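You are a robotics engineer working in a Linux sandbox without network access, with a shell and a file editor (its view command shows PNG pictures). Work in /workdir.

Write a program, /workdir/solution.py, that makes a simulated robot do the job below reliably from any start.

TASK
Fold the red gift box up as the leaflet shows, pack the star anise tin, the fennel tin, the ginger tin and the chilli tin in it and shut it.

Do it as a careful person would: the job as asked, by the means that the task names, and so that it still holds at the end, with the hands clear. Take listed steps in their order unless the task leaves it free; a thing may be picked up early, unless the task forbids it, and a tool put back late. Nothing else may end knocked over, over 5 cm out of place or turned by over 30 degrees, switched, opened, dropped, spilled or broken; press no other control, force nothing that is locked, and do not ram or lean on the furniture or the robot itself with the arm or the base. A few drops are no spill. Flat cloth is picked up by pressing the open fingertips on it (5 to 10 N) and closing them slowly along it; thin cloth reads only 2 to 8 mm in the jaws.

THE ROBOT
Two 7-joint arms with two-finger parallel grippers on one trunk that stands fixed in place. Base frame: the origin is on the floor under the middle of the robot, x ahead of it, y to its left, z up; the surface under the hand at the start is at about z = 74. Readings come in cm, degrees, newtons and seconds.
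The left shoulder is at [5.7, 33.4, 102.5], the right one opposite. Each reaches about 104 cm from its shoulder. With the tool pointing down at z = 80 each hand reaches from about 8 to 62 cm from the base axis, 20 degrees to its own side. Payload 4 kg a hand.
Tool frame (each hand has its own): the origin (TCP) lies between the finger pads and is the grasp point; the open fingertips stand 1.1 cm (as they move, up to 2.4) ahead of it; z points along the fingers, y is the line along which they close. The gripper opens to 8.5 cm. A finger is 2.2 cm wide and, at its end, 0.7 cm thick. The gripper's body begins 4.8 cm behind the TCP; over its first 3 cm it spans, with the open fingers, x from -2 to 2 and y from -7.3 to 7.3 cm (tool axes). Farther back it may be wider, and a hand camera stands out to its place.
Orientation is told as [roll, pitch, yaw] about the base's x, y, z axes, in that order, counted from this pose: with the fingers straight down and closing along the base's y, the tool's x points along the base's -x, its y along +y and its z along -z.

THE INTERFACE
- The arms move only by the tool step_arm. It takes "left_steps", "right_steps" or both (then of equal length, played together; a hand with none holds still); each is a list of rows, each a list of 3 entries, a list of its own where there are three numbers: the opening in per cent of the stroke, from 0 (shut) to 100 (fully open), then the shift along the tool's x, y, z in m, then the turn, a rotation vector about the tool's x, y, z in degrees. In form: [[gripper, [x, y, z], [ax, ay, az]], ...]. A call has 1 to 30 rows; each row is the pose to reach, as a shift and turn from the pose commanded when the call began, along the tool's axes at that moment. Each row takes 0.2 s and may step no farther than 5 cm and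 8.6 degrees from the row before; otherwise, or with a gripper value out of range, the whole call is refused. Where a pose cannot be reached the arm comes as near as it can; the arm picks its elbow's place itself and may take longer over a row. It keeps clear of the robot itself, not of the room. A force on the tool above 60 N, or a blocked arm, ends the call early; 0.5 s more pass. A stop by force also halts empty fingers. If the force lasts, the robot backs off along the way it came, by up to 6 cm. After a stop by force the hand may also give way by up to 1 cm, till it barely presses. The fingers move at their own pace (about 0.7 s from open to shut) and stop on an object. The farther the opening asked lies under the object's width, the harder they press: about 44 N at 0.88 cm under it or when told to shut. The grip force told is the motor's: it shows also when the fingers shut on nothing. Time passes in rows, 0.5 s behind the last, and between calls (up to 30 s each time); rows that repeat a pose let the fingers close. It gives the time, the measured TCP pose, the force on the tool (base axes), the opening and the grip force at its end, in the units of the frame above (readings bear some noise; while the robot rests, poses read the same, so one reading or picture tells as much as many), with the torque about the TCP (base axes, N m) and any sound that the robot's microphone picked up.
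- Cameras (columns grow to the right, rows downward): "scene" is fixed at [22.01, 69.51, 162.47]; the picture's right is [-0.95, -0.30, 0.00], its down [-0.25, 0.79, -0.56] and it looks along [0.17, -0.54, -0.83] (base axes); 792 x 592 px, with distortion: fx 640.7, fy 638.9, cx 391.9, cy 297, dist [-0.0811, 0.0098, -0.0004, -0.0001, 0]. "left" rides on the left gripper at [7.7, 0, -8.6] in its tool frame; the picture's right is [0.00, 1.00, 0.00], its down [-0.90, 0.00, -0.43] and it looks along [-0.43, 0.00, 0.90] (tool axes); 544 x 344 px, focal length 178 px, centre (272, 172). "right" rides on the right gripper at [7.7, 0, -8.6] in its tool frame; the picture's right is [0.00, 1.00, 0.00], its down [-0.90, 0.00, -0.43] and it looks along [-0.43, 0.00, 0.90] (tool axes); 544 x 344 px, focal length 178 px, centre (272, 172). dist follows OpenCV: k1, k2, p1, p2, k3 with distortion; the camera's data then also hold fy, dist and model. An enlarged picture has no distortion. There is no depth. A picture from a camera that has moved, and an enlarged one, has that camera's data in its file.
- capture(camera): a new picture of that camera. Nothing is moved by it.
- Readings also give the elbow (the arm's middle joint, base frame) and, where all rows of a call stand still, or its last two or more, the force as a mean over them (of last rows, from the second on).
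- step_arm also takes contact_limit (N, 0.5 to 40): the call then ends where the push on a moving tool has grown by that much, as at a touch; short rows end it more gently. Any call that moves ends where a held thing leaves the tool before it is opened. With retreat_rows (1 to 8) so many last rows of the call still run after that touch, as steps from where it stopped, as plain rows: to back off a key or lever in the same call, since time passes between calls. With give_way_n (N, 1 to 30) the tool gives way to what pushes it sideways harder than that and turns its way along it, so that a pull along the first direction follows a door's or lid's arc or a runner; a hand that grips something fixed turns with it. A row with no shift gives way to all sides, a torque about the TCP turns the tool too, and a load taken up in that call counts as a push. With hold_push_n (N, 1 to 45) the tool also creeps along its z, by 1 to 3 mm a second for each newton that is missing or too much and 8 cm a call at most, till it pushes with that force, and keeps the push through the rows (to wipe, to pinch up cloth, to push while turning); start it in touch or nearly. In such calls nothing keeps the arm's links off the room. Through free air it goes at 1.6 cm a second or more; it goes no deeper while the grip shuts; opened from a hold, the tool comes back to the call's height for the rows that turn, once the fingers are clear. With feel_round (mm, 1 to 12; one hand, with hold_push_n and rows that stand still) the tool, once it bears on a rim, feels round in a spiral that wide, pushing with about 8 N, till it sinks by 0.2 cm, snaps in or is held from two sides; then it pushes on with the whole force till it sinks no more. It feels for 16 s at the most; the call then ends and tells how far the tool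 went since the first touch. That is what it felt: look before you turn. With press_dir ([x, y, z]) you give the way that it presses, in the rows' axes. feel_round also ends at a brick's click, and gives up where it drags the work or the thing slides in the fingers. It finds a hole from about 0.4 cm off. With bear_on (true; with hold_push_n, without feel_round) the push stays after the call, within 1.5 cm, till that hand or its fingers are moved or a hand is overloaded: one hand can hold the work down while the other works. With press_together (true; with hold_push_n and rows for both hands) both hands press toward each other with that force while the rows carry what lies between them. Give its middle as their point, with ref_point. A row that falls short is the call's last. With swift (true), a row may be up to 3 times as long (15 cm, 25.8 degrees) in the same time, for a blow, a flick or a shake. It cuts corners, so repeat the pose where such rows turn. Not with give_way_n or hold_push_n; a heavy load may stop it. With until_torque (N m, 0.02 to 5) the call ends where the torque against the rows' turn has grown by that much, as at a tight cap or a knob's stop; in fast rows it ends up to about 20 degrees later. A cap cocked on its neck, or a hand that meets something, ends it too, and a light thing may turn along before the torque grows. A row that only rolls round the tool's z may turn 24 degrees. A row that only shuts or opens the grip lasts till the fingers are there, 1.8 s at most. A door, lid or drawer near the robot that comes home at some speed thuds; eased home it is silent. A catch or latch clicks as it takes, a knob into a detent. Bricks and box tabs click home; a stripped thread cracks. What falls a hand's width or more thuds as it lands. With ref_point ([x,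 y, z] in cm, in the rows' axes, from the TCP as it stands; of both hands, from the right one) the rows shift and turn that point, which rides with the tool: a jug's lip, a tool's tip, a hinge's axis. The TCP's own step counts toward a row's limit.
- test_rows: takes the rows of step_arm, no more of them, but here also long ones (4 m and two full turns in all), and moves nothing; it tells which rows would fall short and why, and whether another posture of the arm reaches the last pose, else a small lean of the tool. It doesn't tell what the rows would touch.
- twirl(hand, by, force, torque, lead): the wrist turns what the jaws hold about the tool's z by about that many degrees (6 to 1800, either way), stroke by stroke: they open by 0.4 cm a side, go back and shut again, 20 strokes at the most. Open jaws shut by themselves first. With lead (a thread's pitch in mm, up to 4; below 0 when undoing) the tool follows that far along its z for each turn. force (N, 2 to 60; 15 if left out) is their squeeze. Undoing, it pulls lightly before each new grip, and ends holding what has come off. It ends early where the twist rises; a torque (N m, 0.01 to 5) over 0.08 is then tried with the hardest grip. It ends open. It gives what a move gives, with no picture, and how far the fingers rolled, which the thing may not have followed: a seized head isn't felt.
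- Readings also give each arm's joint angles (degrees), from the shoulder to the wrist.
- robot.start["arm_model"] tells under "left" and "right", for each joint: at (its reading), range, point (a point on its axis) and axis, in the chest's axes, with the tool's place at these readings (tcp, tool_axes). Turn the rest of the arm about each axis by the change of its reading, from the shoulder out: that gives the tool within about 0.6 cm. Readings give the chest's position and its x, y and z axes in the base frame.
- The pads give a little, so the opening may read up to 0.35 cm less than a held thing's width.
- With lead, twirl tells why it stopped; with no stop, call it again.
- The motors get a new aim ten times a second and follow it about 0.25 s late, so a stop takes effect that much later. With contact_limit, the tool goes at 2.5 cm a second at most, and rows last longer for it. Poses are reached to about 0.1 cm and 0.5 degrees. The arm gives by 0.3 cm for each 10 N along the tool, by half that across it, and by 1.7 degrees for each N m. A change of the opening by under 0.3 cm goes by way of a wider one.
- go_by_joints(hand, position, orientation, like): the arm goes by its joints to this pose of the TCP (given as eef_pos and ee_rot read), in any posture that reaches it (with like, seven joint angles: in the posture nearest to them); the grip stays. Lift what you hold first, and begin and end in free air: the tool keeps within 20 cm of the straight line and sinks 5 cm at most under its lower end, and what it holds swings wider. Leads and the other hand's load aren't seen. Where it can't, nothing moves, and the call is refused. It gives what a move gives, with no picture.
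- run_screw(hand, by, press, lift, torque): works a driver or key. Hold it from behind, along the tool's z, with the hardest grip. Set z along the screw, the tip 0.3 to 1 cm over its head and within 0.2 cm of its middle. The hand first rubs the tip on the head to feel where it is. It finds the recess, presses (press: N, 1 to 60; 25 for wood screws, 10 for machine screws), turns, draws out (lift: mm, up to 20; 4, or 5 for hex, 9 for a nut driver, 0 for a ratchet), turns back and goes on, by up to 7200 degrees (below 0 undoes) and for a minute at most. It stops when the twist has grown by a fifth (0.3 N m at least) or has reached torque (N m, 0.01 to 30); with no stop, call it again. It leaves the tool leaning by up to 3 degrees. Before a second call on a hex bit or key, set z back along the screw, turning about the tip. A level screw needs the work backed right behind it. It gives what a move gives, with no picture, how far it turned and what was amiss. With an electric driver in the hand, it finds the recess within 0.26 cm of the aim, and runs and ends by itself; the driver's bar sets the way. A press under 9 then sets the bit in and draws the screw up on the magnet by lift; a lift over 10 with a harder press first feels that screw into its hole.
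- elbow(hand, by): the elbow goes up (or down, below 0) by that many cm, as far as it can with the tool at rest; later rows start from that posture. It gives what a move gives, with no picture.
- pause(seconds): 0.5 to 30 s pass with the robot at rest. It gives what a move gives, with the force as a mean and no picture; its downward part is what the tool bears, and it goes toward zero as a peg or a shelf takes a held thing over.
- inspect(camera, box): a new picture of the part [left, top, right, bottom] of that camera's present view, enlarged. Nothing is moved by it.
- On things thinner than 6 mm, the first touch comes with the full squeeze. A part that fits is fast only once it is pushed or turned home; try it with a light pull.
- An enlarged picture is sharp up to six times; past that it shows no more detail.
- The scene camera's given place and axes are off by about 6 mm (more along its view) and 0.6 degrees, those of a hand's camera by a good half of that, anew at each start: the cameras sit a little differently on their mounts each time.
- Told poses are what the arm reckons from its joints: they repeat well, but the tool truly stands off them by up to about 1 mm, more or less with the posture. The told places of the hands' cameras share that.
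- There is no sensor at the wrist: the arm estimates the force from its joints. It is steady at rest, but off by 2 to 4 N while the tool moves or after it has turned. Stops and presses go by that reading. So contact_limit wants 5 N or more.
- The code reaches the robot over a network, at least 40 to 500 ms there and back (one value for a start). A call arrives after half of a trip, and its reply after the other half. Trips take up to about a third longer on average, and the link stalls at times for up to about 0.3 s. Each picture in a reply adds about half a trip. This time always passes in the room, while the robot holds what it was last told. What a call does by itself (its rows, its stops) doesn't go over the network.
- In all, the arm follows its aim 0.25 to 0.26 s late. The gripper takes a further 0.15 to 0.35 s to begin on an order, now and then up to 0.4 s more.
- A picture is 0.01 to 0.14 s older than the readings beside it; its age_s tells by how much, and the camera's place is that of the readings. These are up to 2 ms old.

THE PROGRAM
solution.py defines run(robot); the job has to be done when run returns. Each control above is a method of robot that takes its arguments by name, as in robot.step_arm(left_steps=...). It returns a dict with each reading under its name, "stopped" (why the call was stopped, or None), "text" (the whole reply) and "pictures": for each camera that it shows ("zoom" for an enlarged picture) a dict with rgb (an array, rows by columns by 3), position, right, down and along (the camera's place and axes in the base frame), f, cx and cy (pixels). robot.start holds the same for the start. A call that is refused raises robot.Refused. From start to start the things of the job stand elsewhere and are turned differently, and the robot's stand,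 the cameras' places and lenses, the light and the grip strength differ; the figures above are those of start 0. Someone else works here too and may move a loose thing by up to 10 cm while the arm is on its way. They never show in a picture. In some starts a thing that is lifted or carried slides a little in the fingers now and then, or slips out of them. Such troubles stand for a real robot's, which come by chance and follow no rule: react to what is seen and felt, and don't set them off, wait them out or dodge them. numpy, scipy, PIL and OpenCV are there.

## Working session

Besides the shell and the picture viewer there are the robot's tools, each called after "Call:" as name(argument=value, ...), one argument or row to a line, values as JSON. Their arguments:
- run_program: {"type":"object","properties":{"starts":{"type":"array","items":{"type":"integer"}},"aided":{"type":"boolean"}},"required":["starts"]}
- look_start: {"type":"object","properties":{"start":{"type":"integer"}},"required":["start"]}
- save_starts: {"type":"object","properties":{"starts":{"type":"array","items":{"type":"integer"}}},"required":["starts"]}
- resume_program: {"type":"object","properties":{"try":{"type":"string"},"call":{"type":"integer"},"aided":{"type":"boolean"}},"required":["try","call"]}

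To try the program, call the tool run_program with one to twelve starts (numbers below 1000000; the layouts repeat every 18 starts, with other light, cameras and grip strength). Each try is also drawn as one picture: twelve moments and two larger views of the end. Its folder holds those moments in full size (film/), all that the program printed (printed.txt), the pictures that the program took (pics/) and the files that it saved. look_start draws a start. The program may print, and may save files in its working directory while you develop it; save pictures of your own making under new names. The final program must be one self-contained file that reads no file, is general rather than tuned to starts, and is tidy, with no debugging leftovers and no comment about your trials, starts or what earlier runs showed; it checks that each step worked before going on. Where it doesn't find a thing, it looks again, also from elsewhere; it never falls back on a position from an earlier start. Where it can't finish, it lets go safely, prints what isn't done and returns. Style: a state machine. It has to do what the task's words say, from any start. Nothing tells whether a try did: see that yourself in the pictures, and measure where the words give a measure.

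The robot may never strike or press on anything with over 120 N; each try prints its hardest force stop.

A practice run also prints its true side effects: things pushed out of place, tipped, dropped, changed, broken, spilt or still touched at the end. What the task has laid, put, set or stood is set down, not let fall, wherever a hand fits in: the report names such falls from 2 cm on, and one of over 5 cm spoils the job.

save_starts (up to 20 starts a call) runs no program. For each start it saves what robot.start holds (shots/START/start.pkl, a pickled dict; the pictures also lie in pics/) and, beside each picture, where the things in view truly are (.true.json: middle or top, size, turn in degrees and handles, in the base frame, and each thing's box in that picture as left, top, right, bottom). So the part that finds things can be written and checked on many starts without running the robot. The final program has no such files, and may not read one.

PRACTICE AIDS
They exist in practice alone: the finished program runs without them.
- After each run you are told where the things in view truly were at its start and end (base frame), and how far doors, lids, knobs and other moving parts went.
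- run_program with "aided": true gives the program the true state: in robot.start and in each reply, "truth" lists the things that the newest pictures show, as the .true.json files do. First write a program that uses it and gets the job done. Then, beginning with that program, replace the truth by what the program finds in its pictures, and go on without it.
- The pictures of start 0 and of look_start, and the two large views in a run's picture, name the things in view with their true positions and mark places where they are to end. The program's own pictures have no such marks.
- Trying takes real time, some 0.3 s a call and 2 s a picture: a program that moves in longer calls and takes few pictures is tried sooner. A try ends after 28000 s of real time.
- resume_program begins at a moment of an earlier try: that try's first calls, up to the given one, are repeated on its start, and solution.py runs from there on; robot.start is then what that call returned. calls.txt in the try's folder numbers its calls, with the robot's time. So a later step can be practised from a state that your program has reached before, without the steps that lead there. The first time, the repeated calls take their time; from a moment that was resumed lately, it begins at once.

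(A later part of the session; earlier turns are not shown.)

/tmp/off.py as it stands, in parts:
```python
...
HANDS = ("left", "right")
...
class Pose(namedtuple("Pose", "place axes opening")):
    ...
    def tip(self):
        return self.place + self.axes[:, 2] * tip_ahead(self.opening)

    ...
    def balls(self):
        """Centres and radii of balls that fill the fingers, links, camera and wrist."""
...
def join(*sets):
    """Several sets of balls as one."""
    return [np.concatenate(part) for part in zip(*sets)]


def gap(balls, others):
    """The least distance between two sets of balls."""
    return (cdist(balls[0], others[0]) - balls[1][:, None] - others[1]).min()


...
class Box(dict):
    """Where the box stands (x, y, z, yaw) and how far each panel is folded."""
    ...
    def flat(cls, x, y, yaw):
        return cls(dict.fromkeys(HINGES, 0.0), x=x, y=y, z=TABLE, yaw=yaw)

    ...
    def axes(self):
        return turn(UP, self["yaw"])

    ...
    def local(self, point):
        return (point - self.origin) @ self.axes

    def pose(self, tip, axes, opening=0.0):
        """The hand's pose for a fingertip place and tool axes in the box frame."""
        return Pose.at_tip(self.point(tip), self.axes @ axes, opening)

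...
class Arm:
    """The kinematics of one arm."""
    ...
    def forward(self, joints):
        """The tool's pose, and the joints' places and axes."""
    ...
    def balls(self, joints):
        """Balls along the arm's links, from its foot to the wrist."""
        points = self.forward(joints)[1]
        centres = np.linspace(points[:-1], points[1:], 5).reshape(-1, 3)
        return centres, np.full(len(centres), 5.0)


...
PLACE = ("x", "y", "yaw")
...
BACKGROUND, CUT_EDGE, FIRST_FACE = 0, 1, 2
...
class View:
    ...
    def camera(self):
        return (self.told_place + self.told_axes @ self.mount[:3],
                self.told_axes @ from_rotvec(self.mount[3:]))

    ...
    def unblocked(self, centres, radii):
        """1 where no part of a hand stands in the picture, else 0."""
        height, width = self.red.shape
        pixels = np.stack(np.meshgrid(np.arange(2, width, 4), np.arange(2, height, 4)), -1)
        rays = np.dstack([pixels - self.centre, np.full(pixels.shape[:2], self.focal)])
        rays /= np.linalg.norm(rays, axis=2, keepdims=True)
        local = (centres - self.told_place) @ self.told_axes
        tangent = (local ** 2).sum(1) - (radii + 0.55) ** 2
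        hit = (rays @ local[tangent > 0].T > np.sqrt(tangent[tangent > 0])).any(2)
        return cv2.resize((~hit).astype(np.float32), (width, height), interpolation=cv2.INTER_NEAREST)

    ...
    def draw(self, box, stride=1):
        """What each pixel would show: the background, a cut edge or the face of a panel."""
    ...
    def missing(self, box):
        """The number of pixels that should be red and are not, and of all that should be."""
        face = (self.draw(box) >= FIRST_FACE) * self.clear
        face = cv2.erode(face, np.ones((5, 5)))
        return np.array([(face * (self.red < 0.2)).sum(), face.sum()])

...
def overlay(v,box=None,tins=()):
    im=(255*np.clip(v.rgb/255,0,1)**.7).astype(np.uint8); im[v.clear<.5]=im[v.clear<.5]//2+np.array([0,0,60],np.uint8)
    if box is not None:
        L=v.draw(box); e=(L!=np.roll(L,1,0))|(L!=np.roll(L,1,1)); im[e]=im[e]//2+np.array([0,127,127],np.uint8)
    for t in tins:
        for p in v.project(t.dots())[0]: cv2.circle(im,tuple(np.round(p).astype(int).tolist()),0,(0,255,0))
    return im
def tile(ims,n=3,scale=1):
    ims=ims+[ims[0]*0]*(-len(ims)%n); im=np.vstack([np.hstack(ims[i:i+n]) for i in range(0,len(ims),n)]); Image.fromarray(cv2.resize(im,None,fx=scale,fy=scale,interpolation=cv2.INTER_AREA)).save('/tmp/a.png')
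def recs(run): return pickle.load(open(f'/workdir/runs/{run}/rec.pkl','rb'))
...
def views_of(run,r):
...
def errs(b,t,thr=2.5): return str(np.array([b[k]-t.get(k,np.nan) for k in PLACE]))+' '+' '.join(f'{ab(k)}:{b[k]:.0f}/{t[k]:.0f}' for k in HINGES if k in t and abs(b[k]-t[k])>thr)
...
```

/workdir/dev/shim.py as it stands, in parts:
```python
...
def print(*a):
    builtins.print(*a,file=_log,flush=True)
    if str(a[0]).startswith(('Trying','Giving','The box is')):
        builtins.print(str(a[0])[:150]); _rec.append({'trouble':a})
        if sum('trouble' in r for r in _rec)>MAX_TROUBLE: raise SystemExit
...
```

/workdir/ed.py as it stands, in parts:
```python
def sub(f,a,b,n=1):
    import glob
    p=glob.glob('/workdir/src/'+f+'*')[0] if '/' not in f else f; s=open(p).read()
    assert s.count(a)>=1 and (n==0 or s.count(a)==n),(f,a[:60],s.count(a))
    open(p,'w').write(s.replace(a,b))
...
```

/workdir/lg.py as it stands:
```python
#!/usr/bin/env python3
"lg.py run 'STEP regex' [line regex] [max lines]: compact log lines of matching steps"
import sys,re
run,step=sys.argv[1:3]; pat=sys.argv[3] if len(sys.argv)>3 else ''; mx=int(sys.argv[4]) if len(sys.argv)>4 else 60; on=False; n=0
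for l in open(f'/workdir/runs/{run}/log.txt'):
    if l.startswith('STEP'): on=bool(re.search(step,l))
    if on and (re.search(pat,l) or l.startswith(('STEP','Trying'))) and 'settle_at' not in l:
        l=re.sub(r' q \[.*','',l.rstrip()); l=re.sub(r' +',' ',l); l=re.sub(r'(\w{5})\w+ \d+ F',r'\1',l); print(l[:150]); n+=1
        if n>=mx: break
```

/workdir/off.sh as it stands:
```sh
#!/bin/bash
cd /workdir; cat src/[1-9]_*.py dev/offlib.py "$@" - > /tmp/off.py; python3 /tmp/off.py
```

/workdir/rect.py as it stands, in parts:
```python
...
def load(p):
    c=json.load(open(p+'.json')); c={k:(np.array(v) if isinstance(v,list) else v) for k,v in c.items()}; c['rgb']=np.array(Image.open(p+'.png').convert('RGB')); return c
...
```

```bash
cd /workdir; cat > dev/front.py <<'E'
def front(pattern):
    st=pickle.load(open('/workdir/shots/0/start.pkl','rb')); A={h[0]:Arm(st,h) for h in HANDS}
    for d in sorted(glob.glob('/workdir/runs/'+pattern),key=lambda d:(d.split('_')[0],int(d.split('start')[1]))):
        txt=open(d+'/log.txt').read()
        for part in txt.split('STEP ')[1:]:
            if not part.startswith('FRONT'): continue
            L=[l for l in part.split('\n') if l.startswith('  . ') and 'settle' not in l and 'let_go' not in l]
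            P=[l for l in L if ' press ' in l]
            if not P: continue
            p=P[-1]; h=p.split()[3]; q=np.array(eval(p.split(' q ')[1])); F=np.array(re.search(r'F \[(.*?)\]',p)[1].split(),float)
            xy=lambda l:np.array([float(re.search(' '+k+r'=(\S+)',l)[1]) for k in PLACE]); b=Box.flat(*xy(p)); pose=A[h].forward(q)[0]
            last=[l for l in L if ' x=' in l][-1]; mv=b.local(np.r_[xy(last)[:2],74])
            o=[l for l in L[L.index(p):] if l.split()[3]!=h]; oh=o[0].split()[3]
            g=min(gap(join(pose.balls(),A[h].balls(q)),join(A[oh].forward(qq)[0].balls(),A[oh].balls(qq))) for l in o for qq in [np.array(eval(l.split(' q ')[1]))])
            print(d.split('/')[-1][1:].replace('start',''),part[6:10],h,'u%.0f'%b.local(pose.tip())[0],'lean',np.degrees(-pose.axes[:,2]@b.axes)[:2].round().astype(int),'cam',(pose.axes[:,0]@b.axes)[:2].round(1),'F',(F@b.axes).round().astype(int),'mv',mv[:2].round(1),'gap %.1f'%g,'g',p.split(' w ')[1].split()[1],'STOP'*('60 N' in part))
E
./off.sh dev/front.py <<'E'
front('06[02]*')
E
```

```text
60_0 EDGE l u6 lean [ 0 11] cam [0.7 0.7] F [-4 -8 37] mv [-0.   0.4] gap 1.2 g 33.5 
60_0 WALL l u-0 lean [  0 -12] cam [-0.7  0.7] F [-3 -6 33] mv [ 0.  -0.1] gap 0.9 g 33.4 
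60_0 WALL l u1 lean [  0 -13] cam [-0.7  0.7] F [-5 -8 33] mv [0. 0.] gap 1.0 g 34.2 
60_0 WALL l u0 lean [  0 -12] cam [-0.7  0.7] F [-4 -6 33] mv [0. 0.] gap 0.8 g 34.2 
60_0 WALL l u-0 lean [  0 -11] cam [-0.7  0.7] F [-2 -6 35] mv [0. 0.] gap 1.2 g 34.3 
60_0 WALL l u0 lean [  0 -12] cam [-0.7  0.7] F [-3 -5 35] mv [0. 0.] gap 0.5 g 33.8 
60_3 EDGE r u-6 lean [-1 11] cam [0.7 0.7] F [-9 -6 26] mv [0.1 0.2] gap 2.0 g 29.5 
60_3 WALL r u-1 lean [-11  -4] cam [0.7 0.7] F [-3 -5 22] mv [-0.1  0.1] gap 4.4 g 29.2 
60_3 WALL r u-0 lean [-11  -5] cam [0.7 0.7] F [-4 -7 23] mv [0. 0.] gap 4.3 g 29.4 
60_3 WALL r u-0 lean [-11  -5] cam [0.7 0.7] F [-3 -5 23] mv [-0.1 -0.1] gap 4.3 g 28.2 
60_3 WALL r u-0 lean [-11  -5] cam [0.7 0.7] F [-4 -3 22] mv [0. 0.] gap 3.9 g 28.4 
60_3 WALL r u0 lean [-12  -4] cam [0.7 0.7] F [-4 -6 24] mv [0. 0.] gap 3.4 g 29.0 
60_4 EDGE r u-6 lean [12 -1] cam [-0.7  0.7] F [13  0 25] mv [-0.1  0.4] gap 1.9 g 33.3 
60_4 EDGE l u6 lean [ 0 12] cam [-0.7  0.7] F [ 0 -9 37] mv [0.  0.1] gap 0.7 g 33.9 
60_4 WALL r u-6 lean [12  0] cam [-0.7  0.7] F [12 -2 26] mv [-0.   0.2] gap 6.7 g 33.7 
60_7 EDGE l u6 lean [ 0 11] cam [-0.7  0.7] F [ -6 -10  37] mv [0.1 0.3] gap 5.2 g 21.8 
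60_7 WALL l u6 lean [ 1 12] cam [-0.7  0.7] F [ -4 -11  30] mv [-0.3  0.4] gap 5.8 g 22.1 
60_8 EDGE l u1 lean [-1 12] cam [0.7 0.7] F [-8  5 36] mv [0.  0.1] gap 4.7 g 10.4 
60_8 EDGE l u0 lean [ 0 12] cam [0.7 0.7] F [-7  7 38] mv [0. 0.] gap 4.9 g 10.2 
60_8 EDGE l u-0 lean [ 0 12] cam [0.7 0.7] F [-8  5 36] mv [-0.  -0.1] gap 5.4 g 10.0 
60_8 EDGE l u1 lean [-1 12] cam [0.7 0.7] F [-6  3 37] mv [0. 0.] gap 5.0 g 9.9 
60_8 EDGE l u1 lean [-2 12] cam [0.7 0.7] F [-7  4 36] mv [ 0.1 -0. ] gap 5.3 g 9.9 
60_10 EDGE l u7 lean [ 0 12] cam [-0.7  0.7] F [-6  4 35] mv [0. 0.] gap 5.3 g 27.8 
60_10 WALL l u6 lean [ 0 12] cam [-0.7  0.7] F [-4  4 32] mv [0.2 0. ] gap 10.6 g 28.1 
60_12 EDGE l u1 lean [ 0 12] cam [-0.7  0.7] F [-10   3  34] mv [0. 0.] gap 4.2 g 30.6 
60_12 EDGE l u0 lean [-1 12] cam [-0.7  0.7] F [-9  1 37] mv [0. 0.] gap 5.1 g 31.0 
60_12 EDGE l u-0 lean [ 0 12] cam [-0.7  0.7] F [-10   3  36] mv [0. 0.] gap 5.3 g 31.1 
60_12 EDGE l u-0 lean [ 1 12] cam [-0.7  0.7] F [-8  4 36] mv [0.  0.1] gap 4.6 g 30.8 
60_12 EDGE l u0 lean [-1 12] cam [0.7 0.7] F [-10   2  36] mv [0. 0.] gap 5.3 g 30.7 
60_13 EDGE l u-0 lean [ 1 11] cam [-0.7  0.7] F [ -4 -12  38] mv [0.  0.2] gap 4.1 g 15.3 
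60_13 EDGE l u-0 lean [ 1 12] cam [-0.7  0.7] F [ -4 -11  36] mv [0.1 0.2] gap 4.1 g 14.8 
60_13 EDGE l u0 lean [ 1 12] cam [-0.7  0.7] F [ -7 -13  37] mv [0.1 0.4] gap 5.3 g 15.1 STOP
60_13 EDGE l u1 lean [ 0 11] cam [-0.7  0.7] F [ -3 -11  35] mv [0.1 0.2] gap 3.9 g 15.3 
60_13 EDGE l u1 lean [ 0 12] cam [-0.7  0.7] F [ -3 -12  36] mv [0.1 0.3] gap 3.7 g 14.8 
60_14 EDGE l u6 lean [ 0 11] cam [-0.7  0.7] F [-3 -6 36] mv [0.1 0.2] gap 1.4 g 24.7 
60_14 WALL l u-0 lean [ -2 -12] cam [0.7 0.7] F [-3 -3 34] mv [0. 0.] gap 1.3 g 25.3 
60_14 WALL l u-1 lean [  0 -12] cam [0.7 0.7] F [-1 -4 34] mv [0. 0.] gap 1.7 g 24.8 
60_14 WALL l u-0 lean [ -1 -12] cam [0.7 0.7] F [ 0 -4 35] mv [0. 0.] gap 1.0 g 25.2 
60_14 WALL l u0 lean [ -1 -13] cam [0.7 0.7] F [ 0 -4 35] mv [ 0.  -0.1] gap 1.5 g 24.7 
60_14 WALL l u-1 lean [ -1 -12] cam [0.7 0.7] F [-3 -5 34] mv [0. 0.] gap 1.5 g 24.7 
60_15 EDGE l u-0 lean [ 1 12] cam [-0.7  0.7] F [-1 -6 37] mv [0.1 0.2] gap 4.4 g 22.7 
60_15 EDGE l u-0 lean [ 1 12] cam [-0.7  0.7] F [-2 -6 37] mv [0.1 0.3] gap 3.8 g 22.9 
60_15 EDGE l u0 lean [ 1 12] cam [-0.7  0.7] F [-2 -7 37] mv [0. 0.] gap 4.4 g 22.9 
60_15 EDGE l u-0 lean [ 0 11] cam [-0.7  0.7] F [-1 -8 35] mv [0.  0.1] gap 4.5 g 23.3 
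60_15 EDGE l u-0 lean [ 1 11] cam [-0.7  0.7] F [-2 -8 37] mv [0.  0.2] gap 4.1 g 22.3 
60_16 EDGE l u6 lean [ 0 12] cam [-0.7  0.7] F [ 1 -9 37] mv [0.1 0.4] gap 1.5 g 28.5 
60_16 WALL l u-0 lean [  0 -12] cam [0.7 0.7] F [ 1 -8 34] mv [0. 0.] gap 1.1 g 28.7 
60_16 WALL l u0 lean [ -1 -13] cam [0.7 0.7] F [ 1 -9 34] mv [ 0.  -0.1] gap 0.9 g 28.5 
60_16 WALL l u-1 lean [  0 -12] cam [0.7 0.7] F [ 0 -8 36] mv [0. 0.] gap 1.4 g 29.2 
60_16 WALL l u-0 lean [ -1 -13] cam [0.7 0.7] F [ 0 -9 34] mv [-0.   0.1] gap 1.6 g 29.3 
60_16 WALL l u0 lean [  0 -13] cam [0.7 0.7] F [ 1 -9 33] mv [ 0.  -0.1] gap 1.4 g 28.7 
60_17 EDGE l u6 lean [ 0 10] cam [-0.7  0.7] F [-1 -3 37] mv [-0.   0.3] gap 3.2 g 19.1 
60_17 WALL l u6 lean [-1 12] cam [0.7 0.7] F [-5 -6 34] mv [-0.2  0.1] gap 5.7 g 19.6 
62_18 EDGE l u5 lean [-11  -1] cam [-0.7  0.7] F [ 2 -8 36] mv [-0.   0.4] gap 2.5 g 25.0 
62_18 WALL l u4 lean [-12  -1] cam [-0.7  0.7] F [  1 -10  34] mv [-0.1  0.5] gap 1.1 g 25.0 
62_19 EDGE l u-6 lean [ 0 12] cam [-0.7  0.7] F [-6 -6 37] mv [0.1 0.3] gap 5.2 g 28.0 
62_19 WALL l u-6 lean [ 0 11] cam [-0.7  0.7] F [-7 -6 33] mv [-0.1  0.2] gap 8.7 g 28.8 
62_21 EDGE l u-3 lean [7 8] cam [0.7 0.7] F [-5  3 35] mv [0. 0.] gap 4.9 g 34.4 
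62_21 WALL l u-3 lean [12 -1] cam [0.7 0.7] F [-2  1 31] mv [0.1 0. ] gap 7.5 g 34.0 
62_22 EDGE l u6 lean [-12   0] cam [-0.7  0.7] F [ 0 -7 37] mv [-0.   0.4] gap 1.8 g 19.3 
62_22 WALL l u3 lean [-12  -1] cam [-0.7  0.7] F [  1 -11  31] mv [-0.   0.2] gap 0.6 g 18.9 
62_24 EDGE l u3 lean [-12   0] cam [-0.7  0.7] F [ 0 -5 36] mv [-0.   0.1] gap 1.5 g 27.4 
62_24 WALL l u4 lean [-8  8] cam [-0.7  0.7] F [-4 -7 32] mv [-0.2  1.1] gap 2.3 g 27.1 STOP
62_24 WALL l u6 lean [-12   0] cam [-0.7  0.7] F [-1 -6 31] mv [-0.2  0.3] gap 2.2 g 27.0 
62_26 EDGE l u4 lean [-2 12] cam [0.7 0.7] F [-8  6 36] mv [0.1 0. ] gap 4.7 g 23.9 
62_26 WALL l u3 lean [8 8] cam [0.7 0.7] F [-6  4 33] mv [0.1 0. ] gap 8.7 g 24.3 
62_29 EDGE l u-6 lean [-12  -2] cam [-0.7  0.7] F [-9 -1 36] mv [0.1 0.1] gap 2.3 g 13.0 
62_29 WALL l u-6 lean [-11  -1] cam [-0.7  0.7] F [-9 -3 32] mv [0.  0.3] gap 6.1 g 13.2 
62_30 EDGE l u4 lean [-1 12] cam [-0.7  0.7] F [-8  3 38] mv [0.  0.1] gap 6.3 g 10.3 
62_30 WALL l u3 lean [ 1 12] cam [-0.7  0.7] F [-7  1 32] mv [0.3 0.1] gap 9.6 g 9.7 
62_31 EDGE l u-4 lean [-8  8] cam [-0.7  0.7] F [-3 -4 37] mv [-0.1  0.3] gap 4.2 g 11.0 
62_31 EDGE l u3 lean [ 1 13] cam [-0.7  0.7] F [-5 -7 37] mv [0.  0.3] gap 4.9 g 10.8 
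62_31 WALL l u-4 lean [-11  -1] cam [-0.7  0.7] F [-4 -8 32] mv [-0.3  0.2] gap 5.4 g 11.4 
62_32 EDGE l u6 lean [-8  8] cam [-0.7  0.7] F [-3 -7 38] mv [-0.   0.2] gap 3.8 g 27.9 
62_32 WALL l u4 lean [-9 10] cam [-0.7  0.7] F [ -3 -10  31] mv [-0.2  0.3] gap 2.0 g 27.7 
62_33 EDGE l u3 lean [ 1 12] cam [-0.7  0.7] F [-5 -5 35] mv [0.  0.4] gap 5.4 g 26.3 
62_33 WALL l u4 lean [ 1 12] cam [-0.7  0.7] F [-5 -6 32] mv [-0.3  0.6] gap 9.3 g 25.4 
62_34 EDGE l u3 lean [-12  -1] cam [-0.7  0.7] F [ 4 -9 36] mv [0.  0.8] gap 4.1 g 19.7 STOP
62_34 EDGE l u4 lean [-12   1] cam [-0.7  0.7] F [ 1 -7 37] mv [-0.   0.6] gap 3.1 g 20.3 STOP
62_34 EDGE l u3 lean [-11   0] cam [-0.7  0.7] F [ 2 -8 36] mv [0.1 0.4] gap 2.2 g 19.8 
62_34 WALL l u3 lean [-11   0] cam [-0.7  0.7] F [  1 -10  33] mv [-0.1  0.2] gap 4.0 g 19.8 
```

```bash
cd /workdir; ./lg.py 062_start31 'FRONT_EDGE' '' 44; for s in 18 19 21 22 24 26 29 30 31 32 33 34; do grep -h '^  ! ' runs/062_start$s/log.txt | grep -v 'heard: click\|let_go' | sed -E 's/[0-9.]+/N/g' | cut -c1-110; done | sort | uniq -c | sort -rn | head -30
```

```text
STEP FRONT_EDGE call 23 t 77.2
 . 24 s l appro [4 2 4] w 0.0 17.0 x=39.1 y=8.7 yaw=-105.7 
 . 25 s r appro [-5 4 1] w 0.0 17.1 x=39.1 y=8.7 yaw=-105.7 
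 . 26 s r appro [-2 2 1] w 0.0 16.9 x=39.1 y=8.7 yaw=-105.7 
 approach 28 share 0.68 miss 496/102685 err [ 0.03 0.04 -0.26] |
 . 29 s l hold 1007 F [3 2 3] w 0.0 16.3 x=39.1 y=8.7 yaw=-105.7 
 . 30 s l press 454 F [-3 4 37] w 0.0 11.0 x=39.1 y=8.7 yaw=-105.7 
 . 31 s r meet_ [-2 1 2] w 0.0 16.5 x=39.1 y=8.7 yaw=-105.7 
 . 32 s r meet_ [-7 2 1] w 0.0 11.4 x=39.1 y=8.7 yaw=-105.7 
 . 33 s r meet_ [-13 4 4] w 0.0 10.6 x=39.1 y=8.7 yaw=-105.7 
 . 34 s r meet_ [-14 3 5] w 0.0 11.2 x=39.2 y=8.7 yaw=-106.3 
 . 35 s r lift_ [-2 3 -1] w 0.0 16.7 x=39.4 y=8.6 yaw=-105.7 
 . 36 s r lift_ [-1 2 0] w 0.0 16.8 x=39.4 y=8.6 yaw=-105.7 
 . 37 s r lift_ [-2 0 0] w 0.0 16.7 x=39.4 y=8.6 yaw=-105.7 
 . 38 s r lift_ [-2 2 1] w 0.0 16.7 x=39.4 y=8.6 yaw=-105.7 
 . 39 s r lift_ [-2 -1 0] w 0.0 17.1 x=39.4 y=8.6 yaw=-105.7 
 . 40 s l lift_ [4 0 4] w 0.0 17.4 x=39.4 y=8.7 yaw=-105.7 
 finish 45 share 0.79 miss 147/95351 err [-0.06 -0.07 0.2 ] F:-4/0 | x=39.4 y=8.7 yaw=-105.7
 finish 45 share 0.79 miss 147/95243 err [-0.06 -0.07 0.2 ] F:-4/0 | x=39.4 y=8.7 yaw=-105.7
STEP FRONT_EDGE call 45 t 150.3
 . 46 s l appro [5 1 4] w 0.0 16.4 x=39.4 y=8.7 yaw=-105.7 
 . 47 s r appro [-1 0 -2] w 0.0 16.6 x=39.4 y=8.7 yaw=-105.7 
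 approach 49 share 0.50 miss 501/94014 err [-0.02 -0.07 -0.01] |
 . 50 s l hold 1007 F [3 1 2] w 0.0 16.7 x=39.4 y=8.7 yaw=-105.7 
 . 51 s l press 454 F [-5 7 37] w 0.0 10.8 x=39.4 y=8.6 yaw=-105.7 
 . 52 s r meet_ [-1 2 1] w 0.0 16.8 x=39.4 y=8.6 yaw=-105.7 
 . 53 s r meet_ [-8 2 2] w 0.0 11.2 x=39.4 y=8.6 yaw=-105.7 
 . 54 s r meet_ [-11 2 2] w 0.0 11.1 x=39.5 y=8.6 yaw=-105.7 
 . 55 s r meet_ [-13 3 2] w 0.0 11.3 x=39.5 y=8.6 yaw=-105.7 
 . 56 s r meet_ [-14 4 3] w 0.0 10.8 x=39.6 y=8.5 yaw=-105.7 
 . 57 s r lift_ [-15 2 3] w 0.0 11.2 F=38 x=39.8 y=8.4 yaw=-105.2 
 . 58 s r lift_ [0 0 2] w 0.0 17.0 F=14 x=39.8 y=8.4 yaw=-105.2 
 . 59 s r lift_ [0 0 2] w 0.0 17.1 F=14 x=39.8 y=8.4 yaw=-105.2 
 . 60 s r lift_ [-6 2 1] w 0.0 10.9 F=93 x=39.8 y=8.4 yaw=-105.2 
 . 61 s r lift_ [-1 1 -2] w 0.0 17.0 F=48 x=39.8 y=8.4 yaw=-105.2 
 . 62 s l lift_ [4 1 3] w 0.0 16.7 F=47 x=39.7 y=8.5 yaw=-105.5 
 finish 66 share 0.77 miss 149/85582 err [-0.04 -0.01 0.25] | F=47 x=39.7 y=8.5 yaw=-105.5
      4   ! N touch stopped in row N (right hand): the force on the tool changed by as much as was asked; the commande
      3   ! N roll_inner_wall stopped in row N (left hand): the held thing left the tool; the commanded pose is now th
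      2   ! N meet_edge stopped in row N (left hand): the force on the tool passed its limit at N N (the readings are 
      1   ! N meet_edge right hand out of reach, approached as far as the arm can: row N (row N: the arm would meet th
      1   ! N crease_front_wall stopped in row N (left hand): the force on the tool passed its limit at N N (the readi
```

```bash
cd /workdir; ./lg.py 062_start29 'SIDE_WALL right' 'seat|press|roll|!' 40; ls runs/062_start29; tail -c 3000 runs/062_start29/printed.txt
```

```text
STEP SIDE_WALL right call 190 t 516.7
 . 197 s l press 454 F [-5 4 35] w 0.0 13.5 F=89 B=62 lfe=85 lbe=84 rfe=81 x=43.6 y=28.2 yaw=-90.6 
 . 210 s r roll_ [ 1 -2 2] w 0.0 17.8 lfe=85 lbe=84 rfe=90 rbe=90 ro=90 rt=24 ri=23 x=43.0 y=28.8 yaw=-94.0 
 . 211 s r roll_ [ 0 -2 8] w 0.0 13.1 lfe=85 lbe=84 rfe=90 rbe=90 ro=90 rt=67 ri=30 x=43.0 y=28.8 yaw=-94.5 
 . 212 s r roll_ [1 0 4] w 5.59 0.0 lfe=85 lbe=84 rfe=90 rbe=90 ro=90 rt=61 ri=26 x=42.9 y=28.8 yaw=-94.6 
 . 213 s r roll_ [2 0 2] w 5.64 0.8 lfe=85 lbe=84 rfe=90 rbe=90 ro=90 rt=64 ri=28 x=42.9 y=28.8 yaw=-94.6 
 . 214 s r roll_ [0 1 4] w 4.43 0.7 lfe=85 lbe=84 rfe=90 rbe=90 ro=90 rt=98 ri=36 x=42.9 y=28.7 yaw=-94.6 
 . 215 s r roll_ [1 2 4] w 2.89 1.5 lfe=85 lbe=81 rfe=89 rbe=90 ro=89 rt=98 ri=63 x=43.1 y=28.4 yaw=-92.9 
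 . 216 s r seat_ [ 1 -3 7] w 1.05 22.9 lfe=85 lbe=82 rfe=90 rbe=90 ro=90 rt=69 ri=111 x=43.2 y=28.8 yaw=-92.9 
 . 217 s r seat_ [4 7 7] w 1.16 22.5 lfe=85 lbe=81 rfe=90 rbe=90 ro=90 rt=69 ri=111 x=43.1 y=28.3 yaw=-92.3 
 . 218 s r seat_ [ 0 0 10] w 1.0 23.0 lfe=85 lbe=81 rfe=90 rbe=90 ro=90 rt=77 ri=103 x=43.1 y=28.3 yaw=-92.3 
 . 219 s r seat_ [4 6 7] w 1.16 22.0 lfe=85 lbe=81 rfe=90 rbe=90 ro=90 rt=78 ri=103 x=43.1 y=28.3 yaw=-92.3 
 . 220 s r seat_ [1 0 9] w 1.0 22.5 lfe=85 lbe=81 rfe=90 rbe=90 ro=90 rt=81 ri=100 x=43.1 y=28.3 yaw=-92.3 
 ! 220 seat_tabs heard: click, click
 . 221 s r seat_ [ 0 -1 1] w 4.24 0.1 lfe=85 lbe=81 rfe=90 rbe=90 ro=90 rt=81 ri=99 x=43.3 y=28.5 yaw=-92.3 
 . 222 s r seat_ [0 0 0] w 4.24 0.0 lfe=85 lbe=81 rfe=90 rbe=90 ro=90 rt=81 ri=99 x=43.3 y=28.5 yaw=-92.3 
 . 223 s r seat_ [0 0 1] w 0.0 16.2 lfe=85 lbe=81 rfe=90 rbe=90 ro=90 rt=81 ri=99 x=43.3 y=28.5 yaw=-92.3 
 . 224 s r seat_ [-1 0 1] w 0.0 16.3 lfe=85 lbe=81 rfe=90 rbe=90 ro=90 rt=81 ri=99 x=43.3 y=28.5 yaw=-92.3 
 . 225 s r press 454 F [-6 -6 24] w 0.0 16.2 lfe=85 lbe=82 rfe=91 rbe=91 ro=90 rt=86 ri=93 x=43.3 y=28.5 yaw=-92.3 
 . 226 s r seat_ [1 1 1] w 0.0 16.4 lfe=85 lbe=81 rfe=90 rbe=90 ro=90 rt=86 ri=93 x=43.3 y=28.5 yaw=-92.3 
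calls.txt
film
film.png
log.txt
pics
printed.txt
rec.pkl
solution.py
The box is folded, packed and shut.
```

```bash
cd /workdir; ./lg.py 062_start29 'SIDE_WALL right' '' 24 | cut -c1-140; python3 - <<'E'
import re,glob
for d in sorted(glob.glob('runs/06[02]*'))+sorted(glob.glob('runs/059*')):
    for part in open(d+'/log.txt').read().split('STEP ')[1:]:
        if part.startswith('SIDE_WALL'):
            L=[l for l in part.split('\n') if l.startswith('  . ') and ' x=' in l]
            xy=lambda l:[float(re.search(' '+k+r'=(\S+)',l)[1]) for k in('x','y','yaw')]
            R=[l for l in L if 'roll_' in l]; S=[l for l in L if 'seat_' in l]
            if R and S:
                a=xy(L[0]); print(d[6:].replace('start',''),part[10],*(','.join('%.1f'%(p-q) for p,q in zip(xy(l),a)) for l in(R[0],S[-1])),len(S),end=' | ')
    print()
E
```

```text
STEP SIDE_WALL right call 190 t 516.7
 . 191 s l appro [ 2 1 -2] w 0.0 18.6 F=89 B=62 lfe=85 lbe=84 x=43.6 y=28.2 yaw=-90.6 
 . 192 s l appro [ 0 0 -2] w 0.0 18.7 F=89 B=62 lfe=85 lbe=84 rfe=81 rbe=84 x=43.6 y=28.2 yaw=-90.6 
 . 193 s r appro [-1 0 3] w 0.0 17.5 F=89 B=62 lfe=85 lbe=84 x=43.6 y=28.2 yaw=-90.6 
 approach 195 share 0.76 miss 36/110773 err [-0.06 -0.16 -0.64] |
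 . 196 s l hold 1007 F [ 4 2 -1] w 0.0 18.6 F=89 B=62 lfe=85 lbe=84 rfe=81 x=43.6 y=28.2 yaw=-90.6 
 . 197 s l press 454 F [-5 4 35] w 0.0 13.5 F=89 B=62 lfe=85 lbe=84 rfe=81 x=43.6 y=28.2 yaw=-90.6 
 . 198 s r meet_ [0 0 2] w 0.0 18.0 F=89 B=62 lfe=85 lbe=84 rfe=81 x=43.6 y=28.2 yaw=-90.6 
 . 199 s r meet_ [ -1 -11 8] w 0.0 13.1 F=89 B=62 lfe=85 lbe=84 rfe=81 rbe=84 x=43.6 y=28.2 yaw=-90.6 
 . 200 s r fold_ [-2 -9 9] w 0.0 12.5 F=89 B=62 lfe=85 lbe=84 rfe=81 rbe=84 rt=12 ri=37 x=43.6 y=28.2 yaw=-90.6 
 . 201 s r fold_ [-2 1 1] w 0.0 16.9 F=89 B=62 lfe=85 lbe=84 rfe=81 ri=14 x=43.6 y=28.2 yaw=-91.1 
 . 202 s r raise [-1 -2 0] w 0.0 13.3 F=87 B=62 lfe=85 lbe=84 rfe=85 rbe=84 ro=53 rt=6 ri=22 x=43.6 y=28.2 yaw=-91.1 
 . 203 s r raise [-1 -4 5] w 0.0 13.3 F=86 B=62 lfe=85 lbe=84 rfe=103 rbe=96 ro=91 rt=29 ri=33 x=43.6 y=28.2 yaw=-91.1 
 . 204 s l fold_ [ 1 1 -3] w 0.0 18.5 F=86 lfe=85 lbe=84 rfe=94 rbe=95 ro=91 rt=28 ri=32 x=43.6 y=28.5 yaw=-91.1 
 . 205 s l fold_ [ 0 1 -2] w 0.0 18.4 lfe=85 lbe=84 rfe=91 rbe=95 ro=90 rt=29 ri=31 x=43.6 y=28.5 yaw=-91.1 
 . 206 s l fold_ [ 0 0 -2] w 3.0 0.0 F=86 lfe=85 lbe=84 rfe=91 rbe=95 ro=90 rt=30 ri=30 x=43.6 y=28.5 yaw=-91.1 
 . 207 s l fold_ [1 0 0] w 3.0 0.1 B=62 lfe=85 lbe=84 rfe=91 rbe=95 ro=90 rt=30 ri=30 x=43.6 y=28.5 yaw=-91.1 
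 . 208 s l pinch 1013 F [1 2 0] w 0.32 18.0 B=62 lfe=85 lbe=81 rfe=90 rbe=95 ro=90 rt=31 ri=31 x=43.6 y=28.4 yaw=-91.1 
 . 209 s l fold_ [1 4 1] w 0.32 17.9 lfe=85 lbe=81 rfe=90 rbe=90 ro=90 rt=32 ri=30 x=43.5 y=28.4 yaw=-91.1 
 . 210 s r roll_ [ 1 -2 2] w 0.0 17.8 lfe=85 lbe=84 rfe=90 rbe=90 ro=90 rt=24 ri=23 x=43.0 y=28.8 yaw=-94.0 
 . 211 s r roll_ [ 0 -2 8] w 0.0 13.1 lfe=85 lbe=84 rfe=90 rbe=90 ro=90 rt=67 ri=30 x=43.0 y=28.8 yaw=-94.5 
 . 212 s r roll_ [1 0 4] w 5.59 0.0 lfe=85 lbe=84 rfe=90 rbe=90 ro=90 rt=61 ri=26 x=42.9 y=28.8 yaw=-94.6 
 . 213 s r roll_ [2 0 2] w 5.64 0.8 lfe=85 lbe=84 rfe=90 rbe=90 ro=90 rt=64 ri=28 x=42.9 y=28.8 yaw=-94.6 
 . 214 s r roll_ [0 1 4] w 4.43 0.7 lfe=85 lbe=84 rfe=90 rbe=90 ro=90 rt=98 ri=36 x=42.9 y=28.7 yaw=-94.6 

60_10 r -0.5,0.4,-2.9 0.0,0.1,0.0 10 | 60_10 l 0.2,0.2,0.0 0.2,0.3,0.0 8 | 





60_17 r -0.7,0.4,-3.5 -0.3,0.1,-1.2 8 | 60_17 l 0.2,0.2,0.0 0.2,0.3,0.0 8 | 

60_4 r -0.6,0.7,-4.0 -0.3,0.2,-2.4 10 | 60_4 l 0.1,0.2,0.0 0.2,0.3,0.1 10 | 
60_7 r -0.4,0.5,-2.9 -0.1,0.2,-1.1 10 | 60_7 l 0.1,0.2,0.0 0.2,0.3,0.0 8 | 

62_18 r -0.4,0.5,-2.9 0.1,0.1,0.6 10 | 62_18 l 0.2,0.2,0.0 0.3,0.3,0.0 8 | 

62_21 r -0.5,0.5,-3.5 -0.2,0.3,-1.8 10 | 62_21 l 0.2,0.2,0.0 0.3,0.3,0.0 9 | 
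62_22 r -0.5,0.4,-3.4 -0.3,0.1,-1.8 8 | 62_22 l 0.1,0.2,0.4 0.2,0.3,0.6 10 | 

62_26 r -0.7,0.4,-3.4 -0.4,0.2,-1.8 10 | 62_26 l 0.2,0.2,0.0 0.3,0.3,0.0 10 | 
62_29 r -0.6,0.6,-3.4 -0.3,0.3,-1.7 10 | 62_29 l 0.2,0.2,0.0 0.2,0.3,0.0 10 | 
62_30 r -0.4,0.6,-2.9 -0.1,0.3,-0.5 10 | 
62_31 r -0.4,0.5,-2.9 -0.1,0.2,-0.6 10 | 62_31 l 0.2,0.2,0.0 0.3,0.3,0.0 12 | 
62_32 r -0.5,0.4,-2.8 -0.1,0.1,-0.5 10 | 62_32 l 0.2,0.3,0.0 0.3,0.4,0.5 8 | 
62_33 r -0.5,0.4,-3.4 -0.2,0.1,-1.1 10 | 62_33 l 0.1,0.2,0.0 0.2,0.3,0.0 10 | 
62_34 r -0.6,0.4,-3.5 -0.3,0.1,-1.8 10 | 62_34 l 0.2,0.3,0.0 0.3,0.4,0.0 10 | 
```

```bash
cd /workdir; cat ed.py; python3 - <<'E'
from ed import *
sub(3,'''        height, width = self.red.shape
        pixels = np.stack''','''        height, width = self.red.shape
        place, axes = self.camera()
        margin = 0.6 if self.mount.any() else 1.1
        pixels = np.stack''')
sub(3,'''        local = (centres - self.told_place) @ self.told_axes
        tangent = (local ** 2).sum(1) - (radii + 0.55) ** 2''','''        local = (centres - place) @ axes
        tangent = (local ** 2).sum(1) - (radii + margin) ** 2''')
E
./off.sh <<'E'
ims=[]
for run,n in(('062_start19',178),('062_start30',238),('062_start31',320),('062_start33',271)):
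    r=[r for r in recs(run) if r.get('kind')=='approach' and r['n']==n][0]
    vs=views_of(run,r); b=Box(r['state']['box']); print(errs(b,r['truth'],1.5),[v.missing(b) for v in vs],np.array(list(r['state']['mounts'].values())).ravel())
    for v in vs:
        im=overlay(v,b); face=cv2.erode((v.draw(b)>=FIRST_FACE)*v.clear,np.ones((5,5))); im[(face*(v.red<.2))>0]=(255,255,0); ims.append(im)
tile(ims,3,.9)
E
```

```text
def sub(f,a,b,n=1):
    import glob
    p=glob.glob('/workdir/src/'+f+'*')[0] if '/' not in f else f; s=open(p).read()
    assert s.count(a)>=1 and (n==0 or s.count(a)==n),(f,a[:60],s.count(a))
    open(p,'w').write(s.replace(a,b))
def cut(f,a,z,b):
    "replace from a up to (not including) z"
    import glob
    p=glob.glob('/workdir/src/'+f+'*')[0] if '/' not in f else f; s=open(p).read()
    assert s.count(a)==1,(f,a[:60],s.count(a)); i=s.index(a); k=s.index(z,i+1)
    open(p,'w').write(s[:i]+b+s[k:])
[ 0.04 -0.03 -0.26]  [array([    0., 12735.], dtype=float32), array([ 1213., 28910.], dtype=float32)] [-0.18 -0.07 -0.25 -0.08 -0.49  0.02  0.44  0.53 -0.2  -0.06  0.32 -0.16]
[ 0.09  0.17 -0.14] ri:90/88 [array([  0., 966.], dtype=float32), array([ 1799., 37419.], dtype=float32)] [ 0.45 -0.35  0.28  0.29  0.36 -0.1  -0.18  0.38  0.06 -0.15 -0.19 -0.29]
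[ 0.1  -0.03  0.24] lt:90/93 li:90/86 [array([  785., 19365.], dtype=float32), array([   0., 7738.], dtype=float32)] [-0.06  0.52  0.33 -0.18  0.14 -0.2  -0.    0.11 -0.48 -0.1   0.53 -0.26]
[0.14 0.07 0.  ] lt:90/94 rt:90/93 ri:90/86 [array([   0., 8527.], dtype=float32), array([ 1430., 34823.], dtype=float32)] [-0.08 -0.16 -0.08  0.31 -0.58 -0.19 -0.12  0.3   0.4  -0.03  0.17 -0.31]Traceback (most recent call last):
  File "<stdin>", line 2, in <module>
  File "/workdir/ed.py", line 3, in sub
    p=glob.glob('/workdir/src/'+f+'*')[0] if '/' not in f else f; s=open(p).read()
                                             ^^^^^^^^^^^^
TypeError: argument of type 'int' is not iterable
```

View /tmp/a.png

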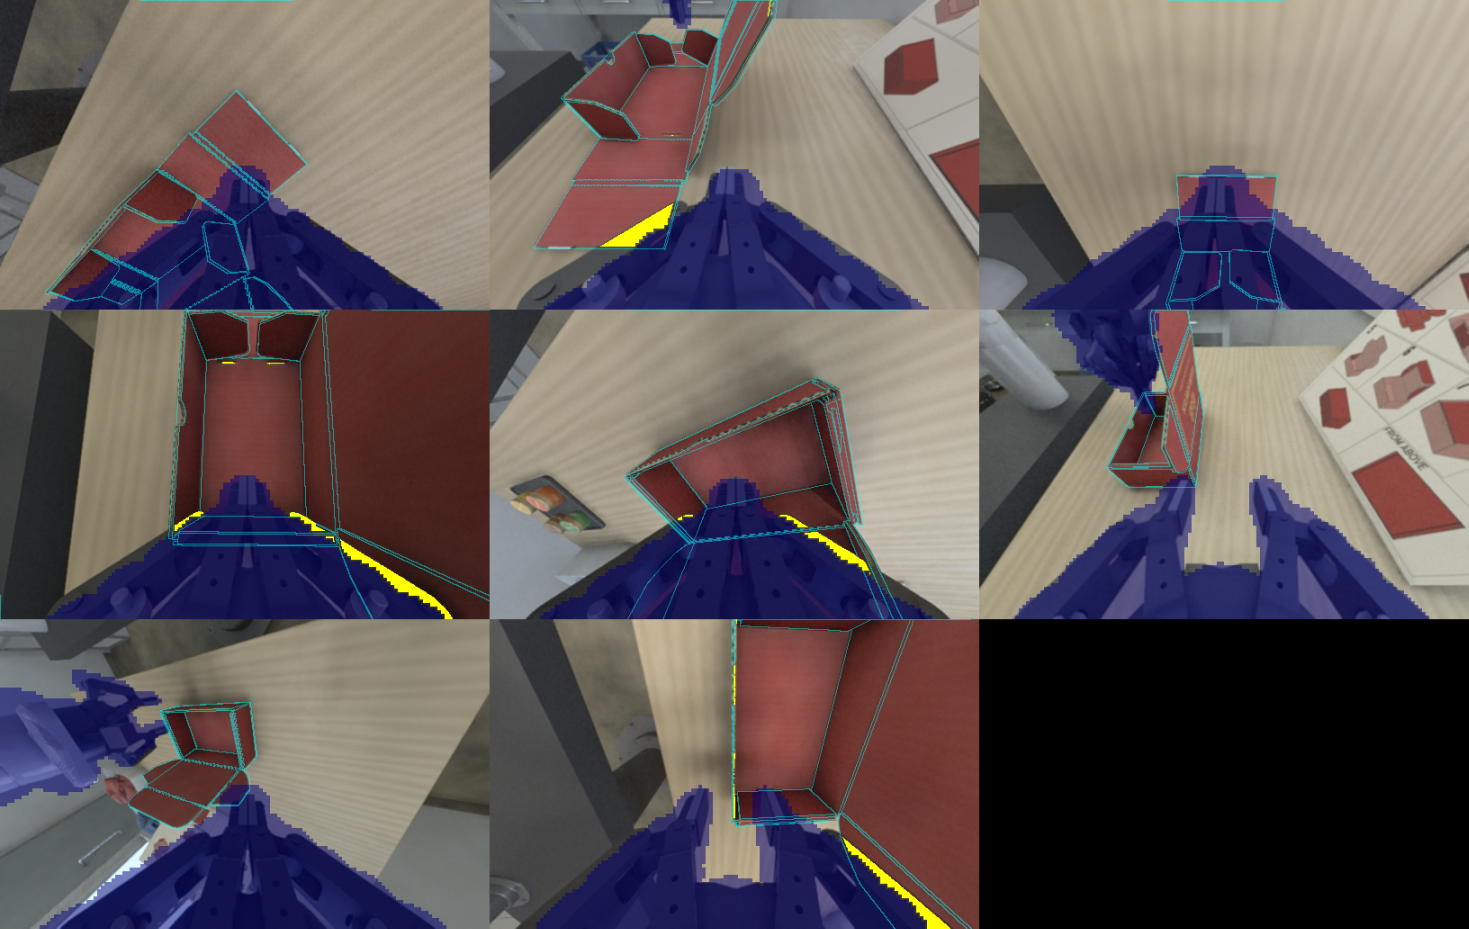

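```bash
cd /workdir; python3 - <<'E'
from ed import *
sub('3','''        height, width = self.red.shape
        pixels = np.stack''','''        height, width = self.red.shape
        place, axes = self.camera()
        margin = 0.65 if self.mount.any() else 1.1
        pixels = np.stack''')
sub('3','''        local = (centres - self.told_place) @ self.told_axes
        tangent = (local ** 2).sum(1) - (radii + 0.55) ** 2''','''        local = (centres - place) @ axes
        tangent = (local ** 2).sum(1) - (radii + margin) ** 2''')
E
./off.sh <<'E'
for d in sorted(glob.glob('runs/062*')):
    run=d[5:]; out=[]
    for r in recs(run):
        if r.get('kind')=='approach':
            vs=views_of(run,r); b=Box(r['state']['box']); m=sum(v.missing(b) for v in vs); out.append(round(float((m[0]-60)/m[1])*1000))
    print(run,out)
E
```

```text
062_start18 [2, 2, 5, 4, 0, 4, 3, 3, 0, -1, 2, -1, -1, -2, -2, -2, 13]
062_start19 [1, 0, 4, 2, 0, 3, 2, 2, 0, -1, 0, -1, 0, -1]
062_start21 [4, 2, 3, 4, 0, 4, 6, 6, 0, -1, 0, 8, -1, 7, -2, -1, 10]
062_start22 [3, 2, 1, 2, 0, 4, 3, 2, 0, -1, 0, -1, -1, -2, -2, -2, 16]
062_start24 [4, 1, 3, 2]
062_start26 [1, 1, 1, 3, 0, 6, 2, 2, 0, 2, -1, -1, -2, -3, -2, -1, 14]
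062_start29 [1, 0, 1, 2, -1, 3, 2, 2, 0, -1, 0, -1, -1, -1, -2, -2, 12]
062_start30 [1, 0, 5, 2, 0, 4, 3, 2, 0, -1, 0, 0, -1, -1, 0, -1]Traceback (most recent call last):
  File "/tmp/off.py", line 1688, in <module>
    vs=views_of(run,r); b=Box(r['state']['box']); m=sum(v.missing(b) for v in vs); out.append(round(float((m[0]-60)/m[1])*1000))
  File "/tmp/off.py", line 1676, in views_of
    p=load(_pj[run][m['n']][:-4]); assert np.abs(np.array(p['position'])-m['place']).max()<.1
                                          ^^^^^^^^^^^^^^^^^^^^^^^^^^^^^^^^^^^^^^^^^^^^^^^^^^^
AssertionError
```

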